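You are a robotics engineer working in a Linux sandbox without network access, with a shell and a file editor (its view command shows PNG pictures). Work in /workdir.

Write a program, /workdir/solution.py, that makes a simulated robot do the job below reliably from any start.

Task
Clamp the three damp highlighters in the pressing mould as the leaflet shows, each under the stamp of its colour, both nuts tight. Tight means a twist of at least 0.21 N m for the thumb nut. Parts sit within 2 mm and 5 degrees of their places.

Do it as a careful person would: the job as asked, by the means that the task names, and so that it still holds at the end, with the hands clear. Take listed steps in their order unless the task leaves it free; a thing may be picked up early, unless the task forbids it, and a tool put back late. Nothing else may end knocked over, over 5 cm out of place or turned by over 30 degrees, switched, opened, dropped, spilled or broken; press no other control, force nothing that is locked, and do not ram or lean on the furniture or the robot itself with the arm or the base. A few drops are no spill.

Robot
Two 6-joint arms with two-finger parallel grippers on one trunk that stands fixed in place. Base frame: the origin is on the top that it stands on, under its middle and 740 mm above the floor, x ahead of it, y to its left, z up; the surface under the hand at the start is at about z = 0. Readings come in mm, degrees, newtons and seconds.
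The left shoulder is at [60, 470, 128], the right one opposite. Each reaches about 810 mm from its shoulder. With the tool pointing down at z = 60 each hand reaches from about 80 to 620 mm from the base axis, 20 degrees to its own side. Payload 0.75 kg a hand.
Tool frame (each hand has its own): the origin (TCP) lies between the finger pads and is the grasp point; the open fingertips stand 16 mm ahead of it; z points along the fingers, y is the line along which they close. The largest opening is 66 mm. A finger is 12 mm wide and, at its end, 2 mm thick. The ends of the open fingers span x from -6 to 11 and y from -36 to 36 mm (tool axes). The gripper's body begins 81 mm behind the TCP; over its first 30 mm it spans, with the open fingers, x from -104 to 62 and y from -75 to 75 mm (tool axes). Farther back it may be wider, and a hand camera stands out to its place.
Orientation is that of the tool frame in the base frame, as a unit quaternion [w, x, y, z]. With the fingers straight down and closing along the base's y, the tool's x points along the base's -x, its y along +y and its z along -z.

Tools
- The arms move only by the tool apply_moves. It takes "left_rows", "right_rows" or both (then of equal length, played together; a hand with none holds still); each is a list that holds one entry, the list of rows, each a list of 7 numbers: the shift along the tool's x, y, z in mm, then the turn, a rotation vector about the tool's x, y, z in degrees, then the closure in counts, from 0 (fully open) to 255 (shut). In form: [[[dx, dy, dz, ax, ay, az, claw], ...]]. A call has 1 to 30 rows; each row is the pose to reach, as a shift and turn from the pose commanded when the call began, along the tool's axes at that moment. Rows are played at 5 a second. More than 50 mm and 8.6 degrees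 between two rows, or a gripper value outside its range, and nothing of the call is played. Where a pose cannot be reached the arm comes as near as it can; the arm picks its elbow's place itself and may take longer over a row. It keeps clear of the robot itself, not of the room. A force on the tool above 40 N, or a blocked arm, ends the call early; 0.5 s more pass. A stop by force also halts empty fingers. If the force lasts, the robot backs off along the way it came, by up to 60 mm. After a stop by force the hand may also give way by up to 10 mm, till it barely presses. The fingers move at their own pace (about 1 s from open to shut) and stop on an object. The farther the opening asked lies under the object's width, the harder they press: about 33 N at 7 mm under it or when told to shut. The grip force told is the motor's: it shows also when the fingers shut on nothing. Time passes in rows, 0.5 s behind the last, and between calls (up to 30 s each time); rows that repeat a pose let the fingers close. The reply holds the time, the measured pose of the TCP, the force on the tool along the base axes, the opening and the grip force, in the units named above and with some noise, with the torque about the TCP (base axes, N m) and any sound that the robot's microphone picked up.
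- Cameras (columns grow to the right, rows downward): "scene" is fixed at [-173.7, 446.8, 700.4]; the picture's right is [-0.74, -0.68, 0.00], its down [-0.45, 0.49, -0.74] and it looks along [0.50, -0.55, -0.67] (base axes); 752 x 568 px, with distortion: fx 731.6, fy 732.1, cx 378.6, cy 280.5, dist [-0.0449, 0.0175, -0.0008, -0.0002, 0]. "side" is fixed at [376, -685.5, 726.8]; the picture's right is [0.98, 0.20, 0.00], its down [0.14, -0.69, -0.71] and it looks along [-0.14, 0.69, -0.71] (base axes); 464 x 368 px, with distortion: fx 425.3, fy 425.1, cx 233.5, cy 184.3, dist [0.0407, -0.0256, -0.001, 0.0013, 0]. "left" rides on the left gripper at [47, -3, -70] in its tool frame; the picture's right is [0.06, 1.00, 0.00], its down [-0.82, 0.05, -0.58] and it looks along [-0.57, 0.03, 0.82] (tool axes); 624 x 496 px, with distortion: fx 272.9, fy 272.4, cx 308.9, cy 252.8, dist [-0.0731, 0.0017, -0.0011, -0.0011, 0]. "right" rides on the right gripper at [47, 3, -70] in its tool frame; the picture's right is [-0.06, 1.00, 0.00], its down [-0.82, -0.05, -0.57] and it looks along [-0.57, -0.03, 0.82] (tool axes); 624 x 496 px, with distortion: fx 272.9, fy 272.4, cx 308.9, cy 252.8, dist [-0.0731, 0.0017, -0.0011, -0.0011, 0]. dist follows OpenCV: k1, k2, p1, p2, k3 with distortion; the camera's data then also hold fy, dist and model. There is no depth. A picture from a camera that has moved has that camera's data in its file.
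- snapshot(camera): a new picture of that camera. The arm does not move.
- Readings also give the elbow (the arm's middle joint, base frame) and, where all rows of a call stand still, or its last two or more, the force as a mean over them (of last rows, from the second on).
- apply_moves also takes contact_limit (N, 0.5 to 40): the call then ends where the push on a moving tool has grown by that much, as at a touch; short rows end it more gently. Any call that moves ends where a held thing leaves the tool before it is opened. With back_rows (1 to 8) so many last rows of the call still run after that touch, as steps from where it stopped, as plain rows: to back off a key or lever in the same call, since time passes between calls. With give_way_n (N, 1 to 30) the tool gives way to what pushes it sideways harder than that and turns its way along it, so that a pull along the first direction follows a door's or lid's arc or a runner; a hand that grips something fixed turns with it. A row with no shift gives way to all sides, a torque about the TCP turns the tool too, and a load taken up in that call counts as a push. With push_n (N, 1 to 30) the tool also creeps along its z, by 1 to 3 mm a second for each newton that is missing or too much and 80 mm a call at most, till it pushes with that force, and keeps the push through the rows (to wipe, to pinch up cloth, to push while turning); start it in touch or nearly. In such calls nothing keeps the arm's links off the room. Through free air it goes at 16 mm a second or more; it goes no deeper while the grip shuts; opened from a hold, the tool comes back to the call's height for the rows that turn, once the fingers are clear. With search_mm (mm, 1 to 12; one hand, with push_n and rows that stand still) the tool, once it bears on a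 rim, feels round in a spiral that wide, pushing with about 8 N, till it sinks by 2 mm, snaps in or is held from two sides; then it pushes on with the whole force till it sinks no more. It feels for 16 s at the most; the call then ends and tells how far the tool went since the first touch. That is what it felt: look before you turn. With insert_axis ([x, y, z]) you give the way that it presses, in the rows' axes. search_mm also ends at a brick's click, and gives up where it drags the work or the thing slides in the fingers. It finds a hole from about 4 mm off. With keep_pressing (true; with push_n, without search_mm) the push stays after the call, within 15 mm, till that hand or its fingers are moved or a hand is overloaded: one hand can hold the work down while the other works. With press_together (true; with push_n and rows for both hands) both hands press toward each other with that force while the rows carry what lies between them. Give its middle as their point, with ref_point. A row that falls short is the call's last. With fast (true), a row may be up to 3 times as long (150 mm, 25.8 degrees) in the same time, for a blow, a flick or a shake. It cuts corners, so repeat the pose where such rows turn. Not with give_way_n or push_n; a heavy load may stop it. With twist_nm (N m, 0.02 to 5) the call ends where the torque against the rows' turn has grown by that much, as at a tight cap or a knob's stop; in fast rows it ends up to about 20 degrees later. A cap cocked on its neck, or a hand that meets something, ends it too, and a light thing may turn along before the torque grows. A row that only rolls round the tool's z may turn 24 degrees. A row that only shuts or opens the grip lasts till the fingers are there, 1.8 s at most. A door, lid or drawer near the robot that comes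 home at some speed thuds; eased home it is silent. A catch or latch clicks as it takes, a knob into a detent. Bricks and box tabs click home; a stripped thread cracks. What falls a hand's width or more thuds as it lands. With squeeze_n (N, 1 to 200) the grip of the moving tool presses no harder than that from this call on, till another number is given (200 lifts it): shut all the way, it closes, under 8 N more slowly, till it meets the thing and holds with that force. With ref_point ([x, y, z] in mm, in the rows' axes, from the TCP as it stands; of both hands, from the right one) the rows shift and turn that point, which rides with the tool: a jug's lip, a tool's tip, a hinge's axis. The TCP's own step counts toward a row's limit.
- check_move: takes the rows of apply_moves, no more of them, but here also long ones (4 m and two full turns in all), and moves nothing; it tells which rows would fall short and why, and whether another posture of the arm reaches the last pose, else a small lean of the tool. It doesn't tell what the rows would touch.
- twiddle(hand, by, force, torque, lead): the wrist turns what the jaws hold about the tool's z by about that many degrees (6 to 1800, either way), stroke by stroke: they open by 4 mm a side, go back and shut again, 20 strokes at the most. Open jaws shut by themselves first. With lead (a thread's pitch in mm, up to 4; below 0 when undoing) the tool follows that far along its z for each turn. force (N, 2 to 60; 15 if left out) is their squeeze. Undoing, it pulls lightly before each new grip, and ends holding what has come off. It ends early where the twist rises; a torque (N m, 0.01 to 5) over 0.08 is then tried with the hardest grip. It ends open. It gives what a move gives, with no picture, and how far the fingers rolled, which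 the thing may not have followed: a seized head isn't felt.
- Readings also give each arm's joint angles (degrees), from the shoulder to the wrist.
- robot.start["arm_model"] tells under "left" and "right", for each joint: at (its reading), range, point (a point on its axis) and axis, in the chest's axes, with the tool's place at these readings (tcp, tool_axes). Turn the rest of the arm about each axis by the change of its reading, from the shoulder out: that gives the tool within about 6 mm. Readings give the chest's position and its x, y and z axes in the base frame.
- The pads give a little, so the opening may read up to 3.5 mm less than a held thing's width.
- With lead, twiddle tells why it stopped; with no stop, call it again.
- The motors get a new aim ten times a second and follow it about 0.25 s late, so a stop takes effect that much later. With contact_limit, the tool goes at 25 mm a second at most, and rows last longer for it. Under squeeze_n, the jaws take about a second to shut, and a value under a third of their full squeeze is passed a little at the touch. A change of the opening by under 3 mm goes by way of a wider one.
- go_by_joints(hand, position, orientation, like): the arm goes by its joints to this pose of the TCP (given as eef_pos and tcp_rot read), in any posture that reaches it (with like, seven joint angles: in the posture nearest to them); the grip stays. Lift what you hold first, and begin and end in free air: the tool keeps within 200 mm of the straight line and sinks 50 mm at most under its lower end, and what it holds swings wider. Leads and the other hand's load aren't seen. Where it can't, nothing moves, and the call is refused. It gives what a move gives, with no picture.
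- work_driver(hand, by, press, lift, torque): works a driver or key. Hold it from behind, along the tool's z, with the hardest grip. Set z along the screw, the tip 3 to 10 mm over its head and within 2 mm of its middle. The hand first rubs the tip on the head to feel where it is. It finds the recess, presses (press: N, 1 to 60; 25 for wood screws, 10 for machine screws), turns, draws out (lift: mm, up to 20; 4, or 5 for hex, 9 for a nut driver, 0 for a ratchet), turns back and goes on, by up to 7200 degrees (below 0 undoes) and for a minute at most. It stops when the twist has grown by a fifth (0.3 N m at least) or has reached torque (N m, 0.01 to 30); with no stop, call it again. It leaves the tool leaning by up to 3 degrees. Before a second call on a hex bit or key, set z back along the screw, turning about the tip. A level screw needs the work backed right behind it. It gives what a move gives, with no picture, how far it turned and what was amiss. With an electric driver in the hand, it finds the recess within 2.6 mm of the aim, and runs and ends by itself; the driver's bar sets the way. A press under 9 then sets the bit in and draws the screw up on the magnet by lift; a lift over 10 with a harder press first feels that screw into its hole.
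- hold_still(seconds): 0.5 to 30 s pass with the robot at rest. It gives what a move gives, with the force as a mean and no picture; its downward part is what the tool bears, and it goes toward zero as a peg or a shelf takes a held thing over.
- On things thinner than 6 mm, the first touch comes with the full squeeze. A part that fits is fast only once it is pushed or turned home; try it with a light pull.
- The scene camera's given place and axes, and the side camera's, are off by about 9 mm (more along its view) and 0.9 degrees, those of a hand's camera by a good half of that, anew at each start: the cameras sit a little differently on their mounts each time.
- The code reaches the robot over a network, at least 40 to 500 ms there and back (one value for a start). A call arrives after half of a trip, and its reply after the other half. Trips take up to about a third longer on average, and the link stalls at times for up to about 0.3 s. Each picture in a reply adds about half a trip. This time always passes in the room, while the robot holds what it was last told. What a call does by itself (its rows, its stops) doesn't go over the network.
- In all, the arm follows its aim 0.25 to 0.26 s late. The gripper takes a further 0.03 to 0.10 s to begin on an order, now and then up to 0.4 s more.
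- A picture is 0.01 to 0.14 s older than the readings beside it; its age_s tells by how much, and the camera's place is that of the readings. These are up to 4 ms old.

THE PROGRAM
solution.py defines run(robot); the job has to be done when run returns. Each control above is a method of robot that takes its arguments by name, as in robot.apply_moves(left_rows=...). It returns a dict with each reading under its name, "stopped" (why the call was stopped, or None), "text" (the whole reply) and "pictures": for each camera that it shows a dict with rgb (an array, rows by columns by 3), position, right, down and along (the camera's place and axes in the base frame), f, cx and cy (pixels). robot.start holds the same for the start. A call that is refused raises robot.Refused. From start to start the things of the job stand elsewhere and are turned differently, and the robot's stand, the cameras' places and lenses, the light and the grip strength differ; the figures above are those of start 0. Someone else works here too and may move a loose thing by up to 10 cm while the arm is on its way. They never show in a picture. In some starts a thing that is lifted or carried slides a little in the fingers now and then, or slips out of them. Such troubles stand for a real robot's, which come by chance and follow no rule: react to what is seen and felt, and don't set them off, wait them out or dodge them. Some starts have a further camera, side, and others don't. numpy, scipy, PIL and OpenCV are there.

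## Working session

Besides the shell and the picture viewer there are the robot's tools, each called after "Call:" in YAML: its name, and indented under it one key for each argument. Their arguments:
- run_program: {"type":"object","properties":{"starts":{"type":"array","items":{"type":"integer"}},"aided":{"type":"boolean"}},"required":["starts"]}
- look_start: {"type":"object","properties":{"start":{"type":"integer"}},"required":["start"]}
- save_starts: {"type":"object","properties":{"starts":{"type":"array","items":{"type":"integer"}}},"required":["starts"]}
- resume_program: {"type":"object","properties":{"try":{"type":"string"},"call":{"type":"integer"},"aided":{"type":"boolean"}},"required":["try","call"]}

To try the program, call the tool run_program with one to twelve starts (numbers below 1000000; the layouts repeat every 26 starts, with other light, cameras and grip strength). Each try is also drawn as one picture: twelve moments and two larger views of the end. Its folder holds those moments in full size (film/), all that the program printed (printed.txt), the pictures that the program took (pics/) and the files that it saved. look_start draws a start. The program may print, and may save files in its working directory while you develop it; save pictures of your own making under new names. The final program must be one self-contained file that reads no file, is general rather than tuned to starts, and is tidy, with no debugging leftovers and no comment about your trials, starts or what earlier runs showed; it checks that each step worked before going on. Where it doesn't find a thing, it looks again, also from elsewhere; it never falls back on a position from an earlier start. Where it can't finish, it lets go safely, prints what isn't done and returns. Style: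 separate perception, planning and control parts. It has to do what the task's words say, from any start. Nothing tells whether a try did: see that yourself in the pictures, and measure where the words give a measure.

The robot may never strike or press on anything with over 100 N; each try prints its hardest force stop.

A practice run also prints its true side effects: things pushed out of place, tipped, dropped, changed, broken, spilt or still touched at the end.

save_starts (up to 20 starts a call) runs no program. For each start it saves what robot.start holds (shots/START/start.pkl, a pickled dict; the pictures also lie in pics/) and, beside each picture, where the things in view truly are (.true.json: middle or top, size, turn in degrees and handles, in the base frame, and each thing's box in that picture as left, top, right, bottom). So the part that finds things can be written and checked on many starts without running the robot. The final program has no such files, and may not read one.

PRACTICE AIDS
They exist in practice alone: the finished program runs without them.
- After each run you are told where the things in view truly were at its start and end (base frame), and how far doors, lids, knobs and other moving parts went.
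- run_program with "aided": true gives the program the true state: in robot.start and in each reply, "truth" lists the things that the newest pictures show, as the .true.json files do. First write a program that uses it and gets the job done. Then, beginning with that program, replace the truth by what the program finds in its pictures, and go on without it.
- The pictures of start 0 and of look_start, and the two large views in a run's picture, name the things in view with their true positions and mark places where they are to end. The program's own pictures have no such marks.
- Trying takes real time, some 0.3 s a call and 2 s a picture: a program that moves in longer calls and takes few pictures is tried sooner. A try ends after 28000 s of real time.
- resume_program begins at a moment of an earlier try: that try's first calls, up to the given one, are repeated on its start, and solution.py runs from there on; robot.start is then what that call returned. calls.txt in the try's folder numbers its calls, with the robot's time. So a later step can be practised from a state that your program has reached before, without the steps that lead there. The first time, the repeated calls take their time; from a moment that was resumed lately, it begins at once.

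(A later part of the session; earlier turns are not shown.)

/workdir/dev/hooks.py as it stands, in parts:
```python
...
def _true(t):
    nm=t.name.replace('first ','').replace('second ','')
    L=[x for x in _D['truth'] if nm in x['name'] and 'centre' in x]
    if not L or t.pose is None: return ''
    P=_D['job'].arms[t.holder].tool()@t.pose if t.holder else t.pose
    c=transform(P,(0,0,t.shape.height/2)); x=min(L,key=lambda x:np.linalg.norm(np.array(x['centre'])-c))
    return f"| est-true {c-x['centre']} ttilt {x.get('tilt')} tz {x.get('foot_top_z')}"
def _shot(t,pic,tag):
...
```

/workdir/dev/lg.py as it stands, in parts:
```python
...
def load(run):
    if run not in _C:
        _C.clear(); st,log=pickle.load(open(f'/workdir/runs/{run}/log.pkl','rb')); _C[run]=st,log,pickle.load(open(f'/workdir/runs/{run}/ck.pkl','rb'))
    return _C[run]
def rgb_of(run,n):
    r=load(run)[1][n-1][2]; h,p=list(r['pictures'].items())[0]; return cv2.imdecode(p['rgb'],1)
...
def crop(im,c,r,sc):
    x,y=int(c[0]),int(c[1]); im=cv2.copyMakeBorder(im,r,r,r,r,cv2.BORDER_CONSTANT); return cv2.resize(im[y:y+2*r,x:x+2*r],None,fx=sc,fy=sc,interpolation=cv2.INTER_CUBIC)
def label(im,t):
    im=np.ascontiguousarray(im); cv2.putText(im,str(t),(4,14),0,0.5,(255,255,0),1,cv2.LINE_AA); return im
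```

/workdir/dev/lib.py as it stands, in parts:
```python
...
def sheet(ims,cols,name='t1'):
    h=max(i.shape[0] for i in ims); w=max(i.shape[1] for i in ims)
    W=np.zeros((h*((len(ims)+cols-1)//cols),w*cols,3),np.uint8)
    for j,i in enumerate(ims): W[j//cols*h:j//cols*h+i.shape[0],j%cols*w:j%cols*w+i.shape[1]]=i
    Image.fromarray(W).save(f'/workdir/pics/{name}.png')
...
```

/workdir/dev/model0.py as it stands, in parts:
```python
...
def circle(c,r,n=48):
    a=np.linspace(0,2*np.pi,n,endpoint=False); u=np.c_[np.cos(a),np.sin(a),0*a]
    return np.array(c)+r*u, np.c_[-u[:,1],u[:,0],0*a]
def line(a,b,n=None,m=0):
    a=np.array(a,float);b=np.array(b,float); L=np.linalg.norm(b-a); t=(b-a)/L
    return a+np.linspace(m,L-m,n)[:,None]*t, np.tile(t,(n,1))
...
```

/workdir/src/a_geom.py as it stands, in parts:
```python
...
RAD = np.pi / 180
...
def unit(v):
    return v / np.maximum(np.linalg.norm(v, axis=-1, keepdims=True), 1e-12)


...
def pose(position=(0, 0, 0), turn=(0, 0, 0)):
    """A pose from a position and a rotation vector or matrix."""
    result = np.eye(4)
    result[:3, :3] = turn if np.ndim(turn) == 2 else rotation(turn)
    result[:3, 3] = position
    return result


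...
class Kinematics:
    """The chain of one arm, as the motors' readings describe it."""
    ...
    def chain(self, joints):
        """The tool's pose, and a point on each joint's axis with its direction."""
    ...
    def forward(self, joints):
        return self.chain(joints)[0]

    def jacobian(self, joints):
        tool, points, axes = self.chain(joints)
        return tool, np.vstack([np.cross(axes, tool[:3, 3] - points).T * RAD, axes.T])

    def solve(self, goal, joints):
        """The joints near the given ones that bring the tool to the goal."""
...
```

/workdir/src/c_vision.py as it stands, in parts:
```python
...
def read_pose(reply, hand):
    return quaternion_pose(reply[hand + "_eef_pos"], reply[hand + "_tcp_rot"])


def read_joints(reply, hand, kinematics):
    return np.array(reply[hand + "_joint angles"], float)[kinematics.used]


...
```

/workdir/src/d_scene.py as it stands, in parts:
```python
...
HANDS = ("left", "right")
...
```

View /workdir/pics/t1.png

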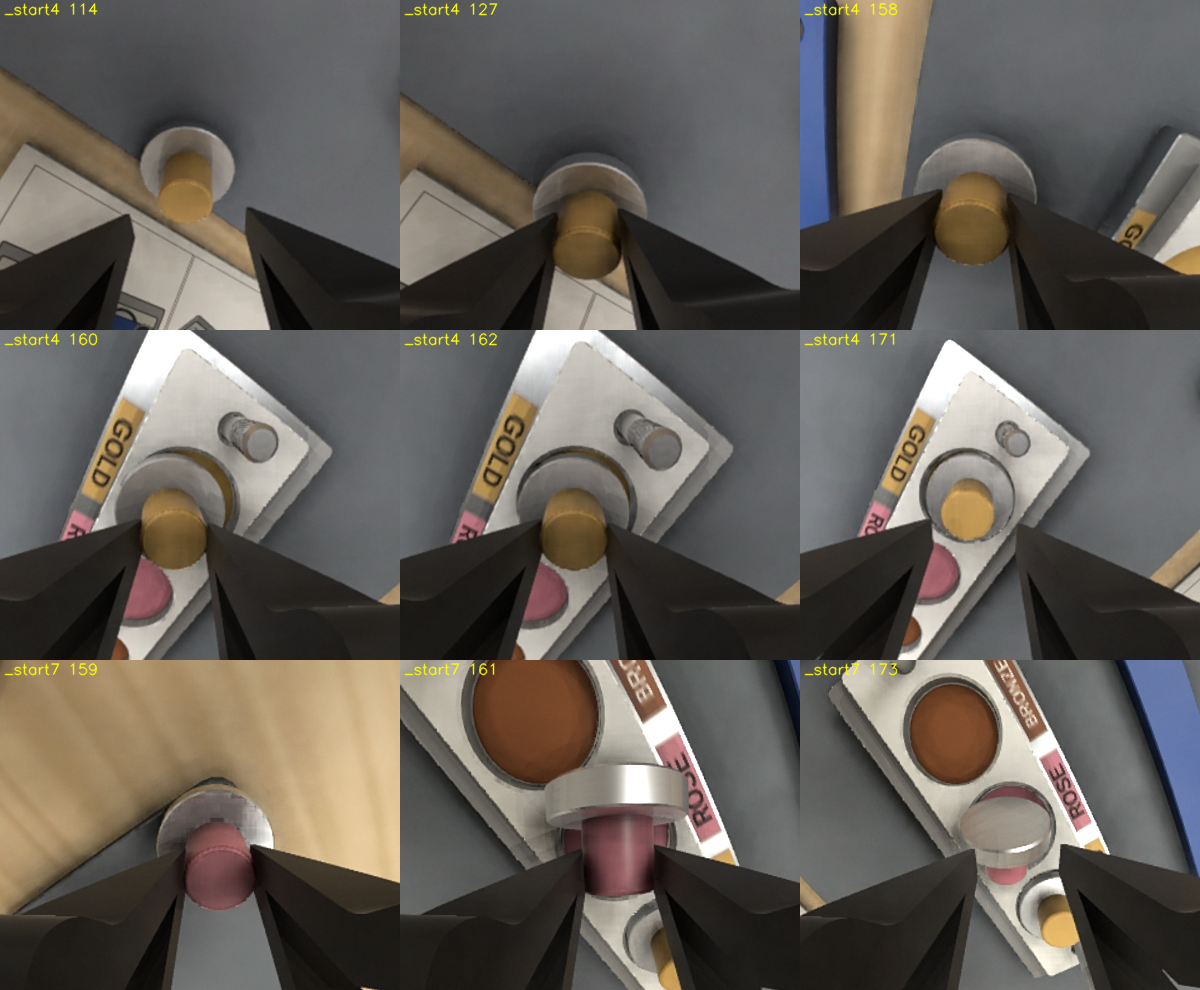

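```bash
cd /workdir; cat dev/plot.py; cat > dev/j0.py <<'EOF'
exec(open('/workdir/dev/lg.py').read())
def seqs(run):
    st,log=pickle.load(open(f'/workdir/runs/{run}/log.pkl','rb')); out={}
    for h in HANDS:
        K=Kinematics(st,h); meas=lambda r:K.solve(read_pose(r,h),read_joints(r,h,K))
        c=meas(st); T=K.forward(c); L=[]; q0=c
        for n,(name,kw,r) in enumerate(log,1):
            if name=='snapshot' or not isinstance(r,dict): continue
            if name!='apply_moves':
                break
            q=meas(r); rows=kw.get(h+'_rows')
            if rows:
                C=[]
                for row in rows[0]:
                    G=T@pose(row[:3],row[3:6]); c=K.solve(G,c); C.append(c)
                T=G; L.append(dict(n=n,C=np.array(C),q=q,q0=q0,F=np.array(r[h+'_contact_force']),M=np.array(r[h+'_moment']),stop=r['stopped'],w=r[h+'_gripper_width'],g=r[h+'_grip_force'],t=r['time_s']))
                if r['stopped'] or 'short' in r['text']: c=q; T=K.forward(q)
            q0=q
        out[h]=(K,L)
    return out
if __name__=='__main__':
    D={r:seqs(r) for r in sys.argv[1:]}; pickle.dump({r:{h:v[1] for h,v in d.items()} for r,d in D.items()},open('/workdir/dev/seq.pkl','wb'))
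EOF
python3 dev/j0.py 009_start{0,2,3,4,5,7}; cat > dev/j1.py <<'EOF'
import pickle,numpy as np,sys
np.set_printoptions(suppress=True,precision=2,linewidth=220,floatmode='fixed',sign=' ')
D=pickle.load(open('/workdir/dev/seq.pkl','rb'))
r,h,a,b=sys.argv[1:5]; prev=None
for e in D[r][h]:
    if int(a)<=e['n']<=int(b): print(e['n'],len(e['C']),'dq',e['q']-e['q0'],'c-q',e['C'][-1]-e['q'],'dc',e['C'][-1]-prev if prev is not None else '', 'q',e['q'][1:3].round())
    prev=e['C'][-1]
EOF
python3 dev/j1.py 009_start0 left 63 87; python3 dev/j1.py 009_start7 right 148 172
```

```text
import numpy as np, cv2
def plot(series,w=900,h=200,title=''):
    im=np.full((h,w,3),255,np.uint8); lo=min(np.min(s) for s in series); hi=max(np.max(s) for s in series); n=max(len(s) for s in series)
    Y=lambda v:int(h-8-(v-lo)/(hi-lo+1e-9)*(h-24))
    cv2.line(im,(0,Y(0)),(w,Y(0)),(200,200,200),1)
    for s,c in zip(series,[(255,0,0),(0,0,255),(0,160,0),(0,0,0)]):
        P=np.array([[int(5+i*(w-10)/n),Y(v)] for i,v in enumerate(s)]); cv2.polylines(im,[P],False,c,1,cv2.LINE_AA)
        for p in P: cv2.circle(im,tuple(map(int,p)),2,c,-1)
    cv2.putText(im,f'{title} {lo:.2f}..{hi:.2f}',(5,14),0,.5,(0,0,0)); return im
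63 2 dq [-0.00 -0.16 -0.17  0.03  0.17  0.01] c-q [-0.09 -1.85 -0.31  0.57 -0.10 -0.36] dc [ 0.00  0.00 -0.00 -0.00  0.00  0.00] q [ 39.00  57.00]
64 10 dq [-11.78 -34.63  51.77  -2.20 -24.87   3.57] c-q [-0.31  0.57  0.58  0.43 -0.25 -0.21] dc [-11.99 -32.20  52.66  -2.34 -25.01   3.72] q [   4.00  109.00]
66 6 dq [ -1.76   5.07   4.51   4.00  -8.12 -18.62] c-q [-0.31  0.65  0.47  0.54 -0.21 -0.61] dc [ -1.76   5.15   4.41   4.12  -8.09 -19.02] q [   9.00  114.00]
68 6 dq [ -1.92   1.90  -0.11   4.52   0.30 -34.98] c-q [-0.21  0.80 -0.50  0.54  0.20 -0.36] dc [ -1.82   2.05  -1.08   4.52   0.71 -34.74] q [  11.00  114.00]
69 2 dq [ 0.05  0.13 -0.17 -0.01 -0.43  0.28] c-q [ 0.06  0.82 -0.50  0.52 -0.10 -0.17] dc [ 0.32  0.15 -0.18 -0.03 -0.73  0.48] q [  11.00  113.00]
70 3 dq [-0.01  1.00  0.34  0.19 -1.18 -0.54] c-q [ 0.10  0.84  0.50  0.47 -0.27 -0.23] dc [ 0.03  1.01  1.34  0.14 -1.35 -0.60] q [  12.00  114.00]
71 2 dq [ 0.10  0.06  0.18 -0.13 -0.03  0.08] c-q [ 0.04  0.80  0.50  0.25 -0.33  0.17] dc [ 0.04  0.02  0.18 -0.34 -0.09  0.48] q [  12.00  114.00]
72 2 dq [ 0.01  0.16  0.22  0.03 -0.29  0.27] c-q [ 0.03  0.64  0.28  0.22 -0.05 -0.10] dc [ 0.00 -0.00  0.00  0.00 -0.00  0.00] q [  12.00  114.00]
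73 4 dq [-0.05 -2.15 -0.82 -0.26  2.81  0.80] c-q [-0.19 -1.05 -0.62  0.29  0.18 -0.39] dc [-0.28 -3.84 -1.72 -0.20  3.03  0.51] q [  10.00  113.00]
75 27 dq [ 17.81  36.51 -61.32  -8.09  23.76  51.37] c-q [-0.21  0.41 -0.63  0.71  0.22 -0.07] dc [ 17.79  37.97 -61.32  -7.67  23.80  51.70] q [ 47.00  52.00]
77 2 dq [-0.13 -0.31  1.63  0.62 -2.62  0.31] c-q [-0.09 -2.44  0.90  0.59 -0.60 -0.06] dc [-0.01 -3.16  3.15  0.50 -3.44  0.31] q [ 46.00  54.00]
79 2 dq [ 0.13 -0.43  0.80 -0.33 -0.42 -0.05] c-q [ 0.12 -2.19  0.32  0.46 -0.06 -0.37] dc [ 0.34 -0.18  0.22 -0.46  0.12 -0.35] q [ 46.00  54.00]
80 2 dq [ 0.14  0.12 -0.49 -0.08  0.86 -0.08] c-q [-0.03 -2.22 -0.29  0.93  0.09 -0.28] dc [-0.01  0.09 -1.10  0.39  1.00  0.01] q [ 46.00  54.00]
81 2 dq [-0.34 -0.07 -0.17  0.59 -0.74  0.13] c-q [-0.05 -2.15 -0.06  0.49 -0.06 -0.04] dc [-0.36 -0.01  0.05  0.15 -0.89  0.37] q [ 46.00  54.00]
82 2 dq [ 0.13 -0.05  0.14 -0.35  1.01 -0.08] c-q [ 0.21 -2.05  0.75  0.21 -0.17  0.01] dc [ 0.39  0.05  0.95 -0.62  0.90 -0.03] q [ 46.00  54.00]
83 2 dq [ 0.17 -0.10  0.39 -0.40 -0.61  0.20] c-q [ 0.09 -1.86  0.43  0.57 -0.67 -0.16] dc [ 0.04  0.09  0.08 -0.04 -1.11  0.03] q [ 46.00  54.00]
84 2 dq [-0.04  0.10 -0.66  0.37 -0.12 -0.13] c-q [-0.20 -1.79  0.10  0.77 -0.58 -0.46] dc [-0.33  0.17 -1.00  0.57 -0.02 -0.43] q [ 46.00  54.00]
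85 6 dq [-0.18 -0.28  1.41  0.38 -1.48 -0.62] c-q [-0.07  1.35  0.69  0.36 -0.43  0.16] dc [-0.05  2.86  2.00 -0.03 -1.34  0.00] q [ 46.00  55.00]
86 2 dq [ 0.65  0.09 -0.06  0.17 -0.09  0.51] c-q [-0.73  1.26  0.75  0.19 -0.35 -0.34] dc [ 0.00 -0.00  0.00  0.00  0.00 -0.00] q [ 46.00  55.00]
87 6 dq [-0.04 -0.99 -5.15  0.18  7.00 -0.22] c-q [-0.14 -2.29 -0.37  0.61  0.02 -0.30] dc [ 0.54 -4.55 -6.27  0.60  7.37 -0.17] q [ 45.00  50.00]
148 2 dq [-0.02  0.17 -0.17  0.12  0.23 -0.02] c-q [-0.06  0.43 -0.00  0.25 -0.28  0.02] dc [ 0.00  0.00 -0.00 -0.00  0.00  0.00] q [ 45.00  40.00]
149 21 dq [  -2.88  -67.32   93.95   -3.24  -27.08 -108.50] c-q [-0.20  1.29  0.07  0.28 -0.23 -0.40] dc [  -3.03  -66.45   94.03   -3.20  -27.03 -108.93] q [-22.00 133.00]
151 5 dq [-2.64  7.22  4.63  3.32 -9.87 -3.97] c-q [ 0.04  1.23  0.15  0.42  0.03 -0.30] dc [-2.40  7.16  4.70  3.45 -9.61 -3.87] q [-15.00 138.00]
153 2 dq [ 0.03  0.14  1.04  0.31 -1.21 -0.79] c-q [-0.06  0.88  0.52  0.43 -0.41  0.08] dc [-0.07 -0.22  1.42  0.33 -1.64 -0.41] q [-14.00 139.00]
154 6 dq [ 0.28  2.59  2.81  0.04 -6.02  0.89] c-q [-0.02  1.25  0.17  0.49 -0.09 -0.26] dc [ 0.33  2.97  2.46  0.10 -5.71  0.55] q [-12.00 142.00]
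155 2 dq [-0.29  0.15 -0.10  0.16  0.56 -0.50] c-q [-0.13  1.35 -0.70  0.38  0.14 -0.51] dc [-0.41  0.25 -0.98  0.04  0.79 -0.75] q [-12.00 142.00]
156 2 dq [ 0.13  0.29 -0.39 -0.17 -0.36 -0.43] c-q [ 0.05  1.18 -0.45  0.16 -0.35 -0.13] dc [ 0.31  0.12 -0.14 -0.38 -0.85 -0.05] q [-11.00 141.00]
157 2 dq [-0.12 -0.07 -0.02  0.21 -0.13 -0.41] c-q [ 0.17  1.25 -0.43 -0.04 -0.22  0.28] dc [-0.00  0.00  0.00 -0.00 -0.00 -0.00] q [-12.00 141.00]
158 3 dq [ 0.10 -3.18 -0.82 -0.33  3.51  0.75] c-q [ 0.03 -0.07 -0.81  0.26  0.36  0.25] dc [-0.04 -4.50 -1.20 -0.02  4.10  0.72] q [-15.00 141.00]
160 25 dq [  3.28  53.21 -77.87  -0.54  28.94   4.73] c-q [ 0.00  0.52 -0.49 -0.01  0.01 -0.24] dc [  3.25  53.79 -77.54  -0.81  28.59   4.24] q [ 39.00  63.00]
162 3 dq [ 0.21  4.15 -7.26 -0.34  6.00 -0.24] c-q [ 0.11  0.86 -1.02  0.24  0.48 -0.19] dc [ 0.32  4.49 -7.79 -0.10  6.47 -0.20] q [ 43.00  55.00]
164 2 dq [ 0.17 -0.74  1.25 -0.22 -2.03  0.26] c-q [ 0.04 -1.97  0.67  0.29 -0.50  0.09] dc [ 0.10 -3.57  2.94 -0.17 -3.00  0.53] q [ 42.00  57.00]
165 2 dq [ 0.01 -0.35  0.49  0.00 -0.14  0.27] c-q [-0.27 -2.04  0.83  0.66 -0.59 -0.19] dc [-0.31 -0.41  0.66  0.37 -0.23 -0.01] q [ 42.00  57.00]
166 2 dq [-0.30 -0.44  0.84  0.43 -0.59 -0.75] c-q [-0.04 -1.74  0.26  0.30 -0.11  0.03] dc [-0.07 -0.14  0.26  0.07 -0.12 -0.53] q [ 41.00  58.00]
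167 2 dq [ 0.22 -0.05 -0.58 -0.49  0.73  0.77] c-q [ 0.14 -1.47 -0.32  0.22  0.11 -0.07] dc [ 0.41  0.21 -1.17 -0.57  0.95  0.67] q [ 41.00  57.00]
168 2 dq [ 0.03  0.09 -0.52  0.30 -0.35 -0.36] c-q [ 0.09 -1.31  0.25  0.34 -0.37 -0.25] dc [-0.01  0.26  0.06  0.42 -0.83 -0.54] q [ 41.00  57.00]
169 2 dq [-0.12 -0.13  0.82 -0.09 -0.22  0.07] c-q [-0.06 -0.99  0.67  0.01 -0.10  0.04] dc [-0.28  0.18  1.23 -0.42  0.05  0.35] q [ 41.00  58.00]
170 7 dq [ 0.11  0.70  1.47 -0.30 -1.96  0.20] c-q [ 0.13  1.46  0.56  0.27 -0.04 -0.19] dc [ 0.30  3.16  1.36 -0.05 -1.90 -0.02] q [ 42.00  59.00]
171 2 dq [ 0.26  0.78  0.44 -0.16  0.16  0.06] c-q [-0.13  0.68  0.13  0.43 -0.19 -0.25] dc [ 0.00 -0.00  0.00  0.00 -0.00  0.00] q [ 43.00  60.00]
172 9 dq [ 0.16 -1.57 -8.55 -0.23 11.30 -0.16] c-q [-0.00 -1.47 -0.81  0.26  0.43  0.19] dc [ 0.29 -3.72 -9.49 -0.40 11.93  0.29] q [ 41.00  51.00]
```

```bash
cd /workdir; cat > dev/j2.py <<'EOF'
exec(open('/workdir/dev/lg.py').read())
from dev.plot import *
D=pickle.load(open('/workdir/dev/seq.pkl','rb')); rows=[]
for ri,(r,d) in enumerate(D.items()):
    st=pickle.load(open(f'/workdir/runs/{r}/log.pkl','rb'))[0]
    for hi,h in enumerate(HANDS):
        K=Kinematics(st,h); prev=None
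        for e in d[h]:
            if prev is not None and not e['stop']:
                C=e['C']; T,P,A=K.chain(e['q'])
                # last direction of the command
                allc=np.vstack([prev,C]); last=np.array([next((x for x in np.diff(allc[:,j])[::-1] if abs(x)>0.05),0) for j in range(6)])
                out=unit(np.r_[P[4,:2]-P[1,:2],0]); lev=[(p-P[1])@out for p in (P[2],P[4],T[:3,3])]
                rows.append(dict(r=ri,h=hi,n=e['n'],e=C[-1]-e['q'],dq=e['q']-e['q0'],last=last,q=e['q'],lev=lev,F=e['F'],g=e['g'],J=K.jacobian(e['q'])[1],T=T,nr=len(C),dc=C[-1]-prev))
            prev=e['C'][-1]
pickle.dump(rows,open('/workdir/dev/rows.pkl','wb'))
ims=[]
cols=[(255,0,0),(0,0,255),(0,160,0),(0,0,0),(255,0,255),(0,170,170)]
for hi in (0,1):
  for j in range(6):
    im=np.full((330,400,3),255,np.uint8); R=3 if j==1 else 1.5
    for y in np.arange(-3,3.1,.5): cv2.line(im,(0,int(165-y/R*160)),(400,int(165-y/R*160)),(150,150,150) if y==0 else (230,230,230))
    for w in rows:
        if w['h']!=hi or abs(w['F'][2])>8 or abs(w['dq'][j])<0.8 or np.sign(w['last'][j])!=np.sign(w['dq'][j]): continue
        x=w['lev'][1] if j!=2 else 2*(w['lev'][1]-w['lev'][0])
        p=(int(x/650*400),int(165-w['e'][j]/R*160))
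        if w['dq'][j]>0: cv2.circle(im,p,2,cols[w['r']],-1)
        else: cv2.drawMarker(im,p,cols[w['r']],cv2.MARKER_TILTED_CROSS,5)
    cv2.putText(im,f'h{hi} j{j+1}',(4,14),0,.5,(0,0,0)); ims.append(im)
sheet(ims,3)
EOF
PYTHONPATH=. python3 dev/j2.py
```

```text
Traceback (most recent call last):
  File "/workdir/dev/j2.py", line 1, in <module>
    exec(open('/workdir/dev/lg.py').read())
    ~~~~^^^^^^^^^^^^^^^^^^^^^^^^^^^^^^^^^^^
  File "<string>", line 1, in <module>
  File "<string>", line 2, in <module>
  File "/workdir/src/a_geom.py", line 9, in <module>
    import cv2
ModuleNotFoundError: No module named 'cv2'
```

View /workdir/pics/t1.png

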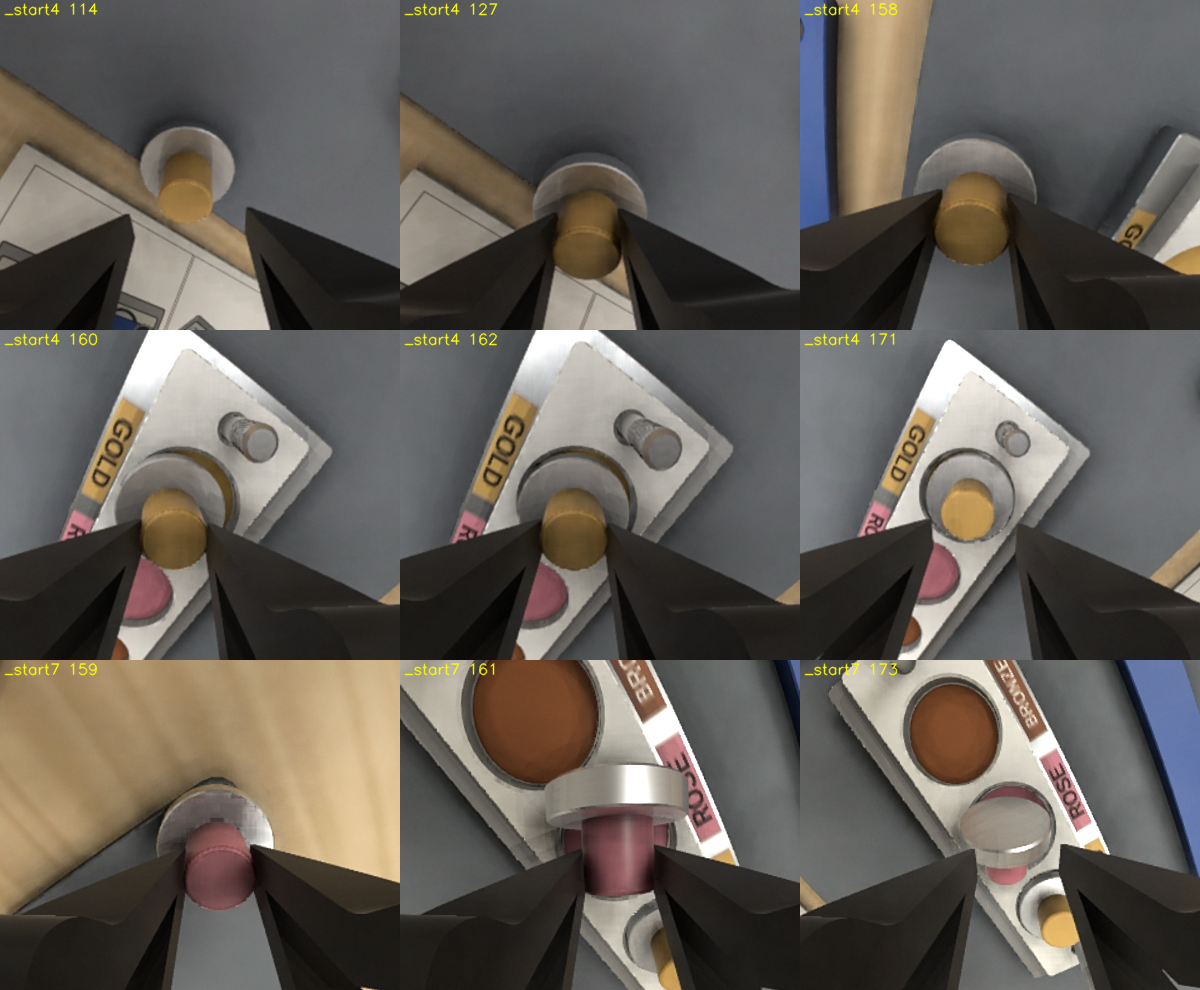

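```bash
cd /workdir; sed -i '/from dev.plot/d' dev/j2.py; python3 dev/j2.py && echo ok
```

```text
ok
```

View /workdir/pics/t1.png

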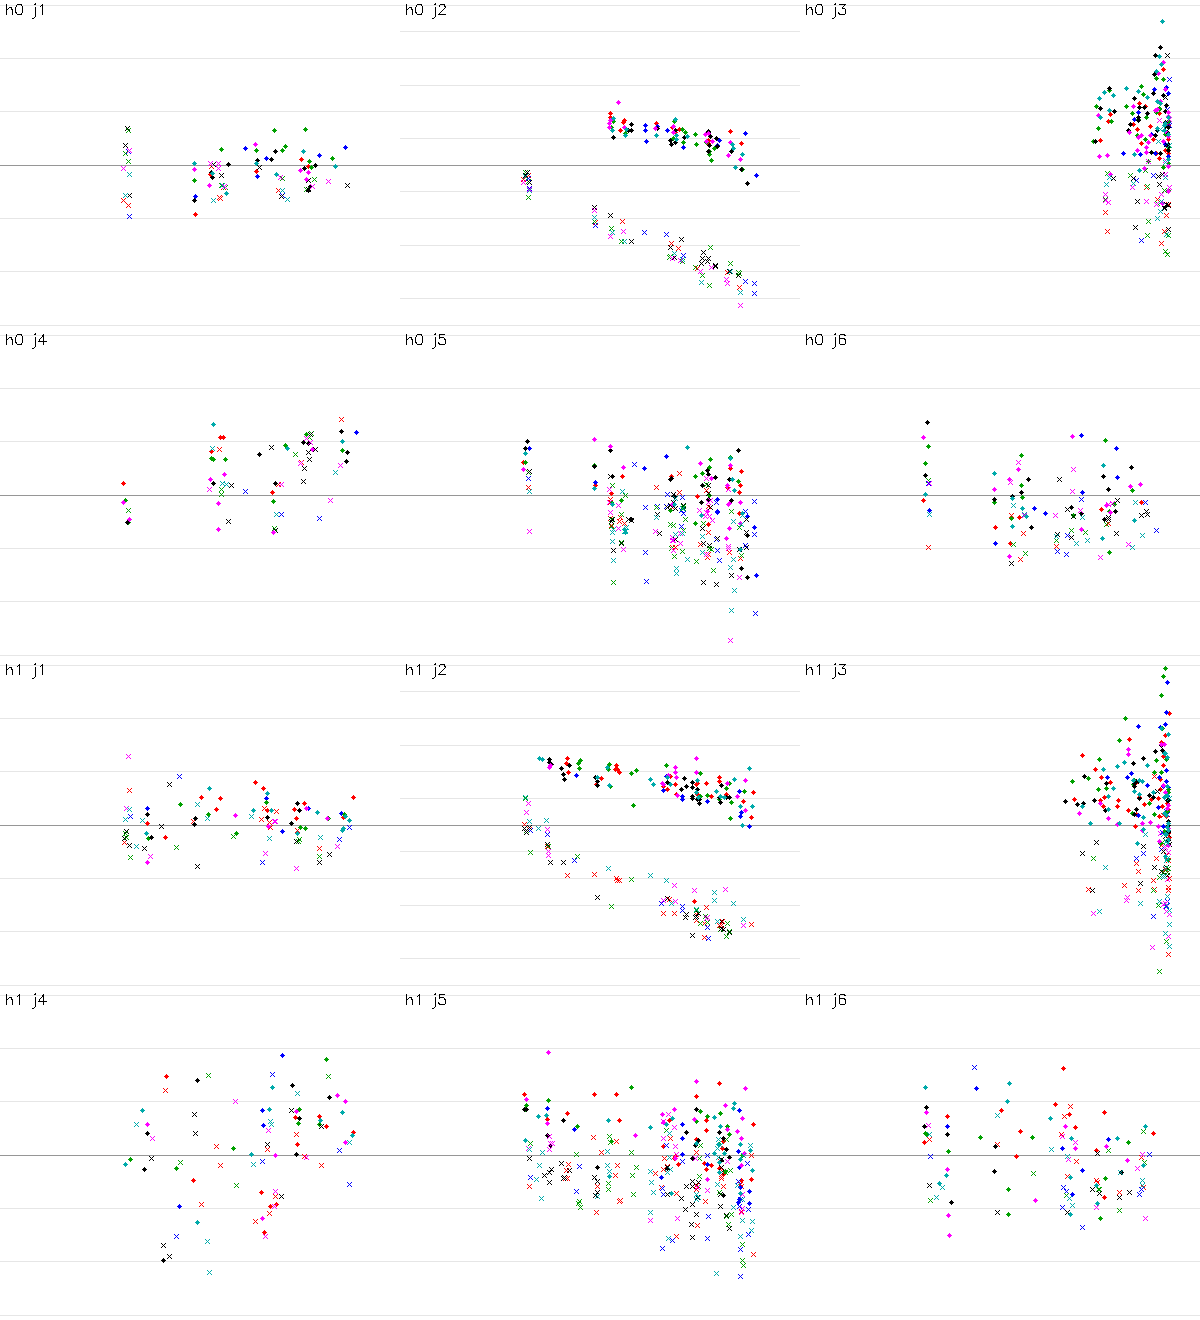

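```bash
cd /workdir; cat > dev/j3.py <<'EOF'
exec(open('/workdir/dev/lg.py').read())
rows=pickle.load(open('/workdir/dev/rows.pkl','rb'))
D=pickle.load(open('/workdir/dev/seq.pkl','rb'))
# drop everything after the first reset
cut={}
for ri,(r,d) in enumerate(D.items()):
    for hi,h in enumerate(HANDS): cut[ri,hi]=min([e['n'] for e in d[h] if e['stop']]+[9999])
rows=[w for w in rows if w['n']<cut[w['r'],w['h']] and abs(w['F'][2])<8 and w['nr']>2]
def feat(w,j,s):
    le,lw=w['lev'][0]/300,(w['lev'][1]-w['lev'][0])/300; lt=(w['lev'][2]-w['lev'][1])/100
    return [[s],[1,s,le,lw,s*le,s*lw,lt],[1,s,lw,s*lw,lt],[s],[s,lt],[s]][j]
NF=[len(feat(rows[0],j,1)) for j in range(6)]; off=np.r_[0,np.cumsum(NF)]; N=off[-1]+72
A=[];b=[];idx=[]
def dmap(w):
    p=w['T'][:3,3]-(330,0,150); M=np.eye(6); M[:3,3:]=-np.cross(np.eye(3),p).T*RAD*-1
    M[:3,3:]=np.array([np.cross(a,p) for a in np.eye(3)]).T*RAD
    return np.linalg.solve(w['J'],M)
for k,w in enumerate(rows):
    for j in range(6):
        if abs(w['dq'][j])<(0.8 if j in(1,2,4) else 0.3) or np.sign(w['last'][j])!=np.sign(w['dq'][j]): continue
        a=np.zeros(N); a[off[j]:off[j+1]]=feat(w,j,np.sign(w['dq'][j])); o=off[-1]+(w['r']*2+w['h'])*6; a[o:o+6]=-dmap(w)[j]
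        A.append(a);b.append(w['e'][j]);idx.append((k,j))
A=np.array(A);b=np.array(b);idx=np.array(idx); W=1/np.array([.1,.12,.25,.2,.2,.2])[idx[:,1]]
R=np.diag(np.r_[np.full(off[-1],.3),np.tile([1/3,1/3,1/8,1,1,1],12)])
x=np.linalg.lstsq(np.vstack([A*W[:,None],R]),np.r_[b*W,np.zeros(N)],rcond=None)[0]; res=b-A@x
for j in range(6): print('j',j+1,x[off[j]:off[j+1]],'n',(idx[:,1]==j).sum(),'res',res[idx[:,1]==j].std().round(3))
print(x[off[-1]:].reshape(12,6))
E=np.full((len(rows),6),np.nan); E[idx[:,0],idx[:,1]]=res
full=~np.isnan(E).any(1); print(full.sum()); X=np.array([w['J']@e for w,e,f in zip(rows,E,full) if f]); print('cart',X.std(0)); print(np.corrcoef(E[full].T))
m=~np.isnan(E[:,[1,2,4]]).any(1); print(m.sum(),np.corrcoef(E[m][:,[1,2,4]].T))
for ri in range(6): print(ri,[[round(float(np.nanmean([E[k,j]*np.sign(w['dq'][j]) for k,w in enumerate(rows) if w['r']==ri and w['h']==hi])),2) for j in range(6)] for hi in(0,1)])
lo=np.array([w['lev'][1] for w in rows])
for a_,b_ in((0,350),(350,450),(450,520),(520,700)): print(a_,np.nanstd(E[(lo>a_)&(lo<b_)],0))
EOF
python3 dev/j3.py
```

```text
j 1 [0.13] n 247 res 0.129
j 2 [-0.34  0.74 -1.16 -0.27  0.44  0.13 -0.26] n 357 res 0.196
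j 3 [ 0.42  0.1  -0.77  0.33  0.32] n 401 res 0.269
j 4 [0.08] n 277 res 0.153
j 5 [ 0.21 -0.46] n 466 res 0.238
j 6 [0.13] n 309 res 0.221
[[ 0.35 -0.1   8.25 -0.55 -0.79  0.03]
 [ 0.53 -0.12  8.89  0.77 -0.64 -0.02]
 [ 0.75 -0.85  9.17 -0.77 -0.78  0.02]
 [ 0.88  0.63 10.43  0.9  -0.77 -0.02]
 [ 0.61 -0.42  8.21 -0.7  -0.59  0.02]
 [ 0.62  0.74 10.56  0.88 -0.85  0.01]
 [ 0.35 -1.19  9.62 -0.84 -0.75 -0.1 ]
 [ 0.15  0.78  9.94  0.93 -0.55 -0.08]
 [ 0.57 -0.69  8.75 -0.72 -0.65 -0.07]
 [ 0.31  0.19 10.83  1.04 -0.84 -0.  ]
 [ 0.27 -0.93  8.43 -0.62 -0.66 -0.01]
 [ 0.38 -0.18 10.9   0.97 -0.75 -0.07]]
74
cart [0.75 0.75 1.02 0.15 0.14 0.15]
[[ 1.    0.07 -0.   -0.38 -0.09  0.62]
 [ 0.07  1.   -0.63 -0.17  0.28  0.21]
 [-0.   -0.63  1.    0.13 -0.77 -0.05]
 [-0.38 -0.17  0.13  1.   -0.06 -0.43]
 [-0.09  0.28 -0.77 -0.06  1.   -0.01]
 [ 0.62  0.21 -0.05 -0.43 -0.01  1.  ]]
267 [[ 1.   -0.67  0.4 ]
 [-0.67  1.   -0.74]
 [ 0.4  -0.74  1.  ]]
0 [[0.0, 0.04, 0.03, 0.0, -0.04, -0.0], [0.03, 0.03, 0.05, 0.03, 0.04, 0.0]]
1 [[0.01, 0.0, -0.1, 0.07, -0.07, 0.04], [0.04, -0.0, 0.06, 0.03, -0.0, 0.02]]
2 [[-0.03, -0.01, 0.04, -0.03, 0.01, 0.03], [0.04, 0.05, 0.1, -0.03, 0.08, 0.02]]
3 [[-0.06, -0.07, -0.03, -0.0, -0.04, -0.01], [0.05, 0.03, -0.07, -0.03, -0.0, 0.02]]
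4 [[-0.03, 0.07, -0.15, -0.05, 0.0, 0.0], [-0.01, -0.04, 0.07, 0.0, 0.01, -0.09]]
5 [[-0.01, 0.03, 0.03, 0.04, -0.01, 0.03], [-0.01, -0.11, -0.02, 0.02, -0.02, -0.01]]
0 [0.17 0.16 0.17 0.16 0.18 0.25]
350 [0.11 0.15 0.25 0.17 0.24 0.23]
450 [0.11 0.25 0.26 0.13 0.24 0.22]
520 [0.07 0.2  0.38 0.14 0.28 0.16]
```

```bash
cd /workdir; ls runs/00[3-6]*; cat dev/e3.py | head -40; cat runs/006_start3/printed.txt | cut -c1-200 | head -70
```

```text
runs/003_start0:
a1.pkl
a1.png
a10.pkl
a10.png
a2.pkl
a2.png
a3.pkl
a3.png
a4.pkl
a4.png
a5.pkl
a5.png
a6.pkl
a6.png
a7.pkl
a7.png
a8.pkl
a8.png
a9.pkl
a9.png
calls.txt
film.png
leaf1.pkl
leaf1.png
leaf2.pkl
leaf2.png
leaf3.pkl
leaf3.png
printed.txt
solution.py

runs/004_start0:
calls.txt
f0.pkl
f0.png
f1.pkl
f1.png
f2.pkl
f2.png
film.png
g0.pkl
g0.png
g1.pkl
g1.png
g2.pkl
g2.png
g3.pkl
g3.png
g4.pkl
g4.png
h0.pkl
h0.png
h1.pkl
h1.png
h2.pkl
h2.png
h3.pkl
h3.png
h4.pkl
h4.png
h5.pkl
h5.png
printed.txt
solution.py
v00.pkl
v00.png
v01.pkl
v01.png
v02.pkl
v02.png
v03.pkl
v03.png
v04.pkl
v04.png
v05.pkl
v05.png
v06.pkl
v06.png
v07.pkl
v07.png
v08.pkl
v08.png
v09.pkl
v09.png
v10.pkl
v10.png
v11.pkl
v11.png
v12.pkl
v12.png
v13.pkl
v13.png
v14.pkl
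v14.png
v15.pkl
v15.png
v16.pkl
v16.png
v17.pkl
v17.png
v18.pkl
v18.png
v19.pkl
v19.png
v20.pkl
v20.png
v21.pkl
v21.png
v22.pkl
v22.png
v23.pkl
v23.png
v24.pkl
v24.png
v25.pkl
v25.png
v26.pkl
v26.png
v27.pkl
v27.png
v28.pkl
v28.png
v29.pkl
v29.png
v30.pkl
v30.png
v31.pkl
v31.png
v32.pkl
v32.png

runs/005_start0:
calls.txt
film.png
printed.txt
solution.py

runs/005_start3:
calls.txt
film.png
printed.txt
solution.py

runs/006_start3:
calls.txt
film.png
log.pkl
printed.txt
solution.py
import pickle
def run(robot):
    np.set_printoptions(suppress=True,precision=2,linewidth=200)
    log=[]
    DOWN=np.diag([-1.,1,-1])
    for hand,other,goals in [('right','left',[pose((295,-30,125),rotation((0,0,70))@DOWN),pose((250,-250,80),rotation((0,0,50))@DOWN)])]:
        K=Kinematics(robot.start,hand)
        robot.apply_moves(left_rows=[[[12*k,15*k,0,0,0,0,0] for k in range(1,11)]])
        st={'T':quaternion_pose(robot.start[hand+'_eef_pos'],robot.start[hand+'_tcp_rot'])}
        st['q']=K.solve(st['T'],K.home)
        def go(qs,tag,**kw):
            rows=[]
            for q in qs:
                D=inverse(st['T'])@K.forward(q); rows.append([*map(float,D[:3,3]),*map(float,rotation_vector(D[:3,:3])),0])
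            r=robot.apply_moves(**{hand+'_rows':[rows]},**kw); st['T']=K.forward(qs[-1]); st['q']=qs[-1]
            qr=K.solve(quaternion_pose(r[hand+'_eef_pos'],r[hand+'_tcp_rot']),qs[-1])
            log.append((tag,qs[-1].copy(),qr,r['time_s'],np.array(r[hand+'_joint angles'])[K.used])); return qr
        for G in goals:
            q0=K.solve(G,st['q']); a=st['q'].copy()
            go([a+(q0-a)*k/16 for k in range(1,17)],'big')
            st_=np.array([.05,.2,.12,.1,.1,.1])
            for sgn,n in((1,14),(-1,28),(1,24)):
                for k in range(n): go([st['q']+sgn*st_],'stair')
            for k in range(3): go([st['q']],'wait')
            rng=np.random.default_rng(0)
            for k in range(40):
                d=rng.choice([-1,1],6)*rng.uniform(0,1,6)*np.array([.6,1.3,1.0,1,1,1]); 
                if k%2: go([q0+d],'rand1')
                else:
                    a=st['q'].copy(); go([a+(q0+d-a)*i/4 for i in range(1,5)],'rand4')
                if k%4>1: go([st['q']],'wait')
    pickle.dump(log,open('log.pkl','wb'))
```

```bash
cd /workdir; python3 - <<'EOF'
import pickle,numpy as np
np.set_printoptions(suppress=True,precision=2,linewidth=220,floatmode='fixed',sign=' ')
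L=pickle.load(open('runs/006_start3/log.pkl','rb'))
w=np.array([L[i][2]-L[i-1][2] for i in range(1,len(L)) if L[i][0]=='wait']); print('wait dq rms',np.sqrt((w**2).mean(0)),len(w))
for i in list(range(20,32))+list(range(64,71)): print(L[i][0],L[i][1]-L[i][2],round(L[i][3]-L[i-1][3],2))
for tag in('rand1','rand4'):
    e=np.array([L[i][1]-L[i][2] for i in range(1,110) if L[i][0]==tag]); print(tag,e.std(0))
EOF
```

```text
wait dq rms [ 0.04  0.07  0.11  0.09  0.10  0.07] 46
stair [-0.12 -0.50  0.07  0.20 -0.30 -0.20] 0.7
stair [-0.16 -0.65 -0.13  0.26 -0.07 -0.30] 0.8
stair [-0.21 -0.84 -0.25  0.32 -0.14 -0.33] 0.8
stair [-0.15 -1.08 -0.14  0.24 -0.16 -0.32] 0.7
stair [-0.21 -1.31 -0.11  0.40 -0.38 -0.30] 1.0
stair [-0.16 -1.54 -0.01  0.25 -0.26 -0.46] 0.8
stair [-0.14 -1.60 -0.26  0.11 -0.21 -0.39] 0.8
stair [-0.16 -1.79 -0.11  0.17 -0.30 -0.42] 0.7
stair [-0.22 -1.91 -0.06  0.34 -0.39 -0.31] 0.9
stair [-0.15 -1.62 -0.17  0.15 -0.17 -0.18] 0.7
stair [-0.17 -1.84  0.02  0.15 -0.35 -0.26] 0.8
stair [-0.23 -1.98  0.16  0.21 -0.47 -0.39] 0.8
stair [ 0.06  0.75  0.45  0.40 -0.09 -0.01] 0.7
stair [ 0.05  0.85  0.46  0.50 -0.04  0.02] 0.8
stair [-0.04  0.51  0.58  0.62 -0.31  0.04] 0.8
wait [-0.05  0.52  0.55  0.62 -0.29  0.03] 0.7
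wait [-0.05  0.51  0.53  0.62 -0.27  0.03] 0.8
wait [-0.07  0.50  0.54  0.62 -0.26  0.02] 0.7
rand4 [-0.21 -0.41  0.13  0.16 -0.54 -0.34] 1.4
rand1 [ 0.17  0.71  0.44  0.26  0.37  0.25]
rand4 [ 0.16  0.92  0.39  0.21  0.26  0.17]
```

```bash
cd /workdir; cat > dev/z.py <<'EOF'
exec(open('/workdir/dev/lg.py').read())
ims=[]
for a in sys.argv[3:]:
    run,ns=a.split(':')
    for n in ns.split(','):
        im=rgb_of(run,int(n)); g=np.clip((im/255.)**0.7*290,0,255).astype(np.uint8); ims.append(label(crop(g,(305,int(sys.argv[2])),75,2.6),f'{run[-7:]} {n}'))
sheet(ims,int(sys.argv[1]))
EOF
grep -h 'stamp\|nut' runs/009_start5/trace.txt | grep 'reloc\|held' | cut -c1-150 | sed 's/est-true//'; python3 dev/z.py 3 200 009_start4:177,186,221,264,269,298 009_start7:152,264,268
```

```text
[107 179s]  reloc gold stamp 0.89 [ 489.9 -310.8    3.4] yaw 0.0 tilt [-0.9  0.2] in mould [303.  191.8  -4.3] |  [1.7 1.3 3.4] ttilt 0 tz [0.
[115 189s]  held gold stamp 0.00 [ -4.5  -0.2 -29. ] yaw -0.1 tilt [ 5.8 -0.1] w 20.70 |  [2.5 1.1 3.2] ttilt 0 tz [18.0, 51.0]
[118 200s]  held gold stamp 0.52 [ -4.7   0.  -31.5] yaw -0.1 tilt [ 2.2 -0.1] w 20.70 |  [2.2 0.5 4.5] ttilt 3 tz [41.0, 76.0]
[120 202s]  held gold stamp 0.60 [ -4.7   0.  -32.4] yaw -0.1 tilt [ 2.7 -0.2] w 20.70 |  [2.8 1.2 3.4] ttilt 6 tz [34.0, 71.0]
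[130 216s]  reloc gold stamp 0.96 [299.5  44.   37.3] yaw 59.9 tilt [-3.2  0.1] in mould [-51.7   1.1  29.2] |  [2.6 0.1 8.2] ttilt 0 tz [29.0
[141 229s]  reloc rose stamp 0.79 [ 380.2 -155.     8.5] yaw 0.0 tilt [-0.2 -0.6] in mould [147.3  81.8   0.5] |  [4.1 2.9 0.5] ttilt 0 tz [8.
[146 235s]  held rose stamp 0.60 [ -4.8  -0.3 -27.6] yaw 0.2 tilt [-1.8  0.8] w 20.60 |  [3.  1.3 2.3] ttilt 1 tz [25.0, 57.0]
[148 239s]  held rose stamp 0.60 [ -4.8  -0.2 -27.6] yaw 0.2 tilt [-1.7  0.4] w 20.60 |  [3.2 1.5 2.6] ttilt 3 tz [43.0, 78.0]
[150 240s]  held rose stamp 0.60 [ -4.9  -0.1 -27.5] yaw 0.2 tilt [-1.8  0.3] w 20.60 |  [3.2 1.2 2.4] ttilt 2 tz [36.0, 70.0]
[155 248s]  reloc rose stamp 0.84 [299.4  -7.   31.4] yaw 59.6 tilt [0.9 0.8] in mould [-0.7  1.  23.4] |  [3.6 2.2 2.4] ttilt 0 tz [29.0, 61.
[160 255s]  reloc bronze stamp 0.90 [ 179.2 -258.2    8.8] yaw 0.0 tilt [-0.8 -0.2] in mould [ 250.4 -118.7    0.6] |  [3.  2.8 0.8] ttilt 0 t
[168 264s]  held bronze stamp 0.56 [ -6.1  -0.2 -32.3] yaw -0.5 tilt [-0.2  0.1] w 20.70 |  [2.3 1.2 2.4] ttilt 1 tz [18.0, 51.0]
[170 270s]  held bronze stamp 0.44 [ -6.1  -0.1 -32.5] yaw -0.5 tilt [-0.4  0.2] w 20.70 |  [2.7 1.1 2.3] ttilt 4 tz [38.0, 74.0]
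[172 271s]  held bronze stamp 0.56 [ -6.3   0.  -32.4] yaw -0.5 tilt [-0.1  0.1] w 20.70 |  [2.7 1.6 2.4] ttilt 3 tz [36.0, 70.0]
[182 284s]  reloc bronze stamp 0.88 [299.  -58.7  31.5] yaw 60.1 tilt [-0.3  0.8] in mould [50.8  0.8 23.4] |  [2.9 1.5 2.5] ttilt 0 tz [29.0,
[215 332s]  reloc first nut 0.92 [120.2 -32.   -1. ] yaw -0.0 tilt [ 0.2 -0.3] in mould [  24.1 -178.1   -9.4] |  [ 2.2  2.  -1.5] ttilt 0 tz 
[223 341s]  held first nut 0.72 [ -0.2   0.2 -20.3] yaw 0.0 tilt [ 0.1 -0.3] w 28.50 |  [ 2.2  1.6 -1.4] ttilt 0 tz [13.0, 30.0]
[225 346s]  held first nut 0.80 [  0.    0.  -20.6] yaw 0.0 tilt [ 0.1 -0.7] w 28.50 |  [ 4.3  1.5 -0.3] ttilt 1 tz [101.0, 118.0]
[227 348s]  held first nut 0.76 [  0.5   0.  -21. ] yaw 0.0 tilt [-0.5 -0.3] w 28.50 |  [ 4.6  0.7 -0.7] ttilt 1 tz [89.0, 106.0]
[238 481s]  reloc first nut 0.34 [304.9  82.5  91.2] yaw -144.1 tilt [0.4 0.3] in mould [-90.7   6.4  83.1] |  [11.   5.5 14.7] ttilt 0 tz [77
[244 494s]  reloc second nut 0.91 [ 376.6 -274.     8.3] yaw 0.0 tilt [1.3 2.3] in mould [265.7  78.6   0.4] |  [ 2.8  1.4 -0.2] ttilt 0 tz [8
[251 502s]  held second nut 0.76 [ -2.   0. -19.] yaw -0.2 tilt [1.5 0.1] w 28.80 |  [ 2.6  2.5 -0.4] ttilt 0 tz [27.0, 44.0]
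[253 508s]  held second nut 0.84 [ -1.8  -0.1 -19.4] yaw -0.2 tilt [ 2.5 -0.3] w 28.80 |  [ 3.2  2.  -0.7] ttilt 3 tz [94.0, 113.0]
[255 509s]  held second nut 0.86 [ -2.    0.  -19.2] yaw -0.2 tilt [ 2.4 -0.4] w 28.80 |  [3.7 2.2 0.1] ttilt 5 tz [89.0, 110.0]
[268 702s]  reloc second nut 0.61 [297.6 -95.5  71.3] yaw 43.0 tilt [1.7 1.5] in mould [87.3 -0.7 63.2] |  [2.8 1.8 0.8] ttilt 0 tz [71.0, 88.
```

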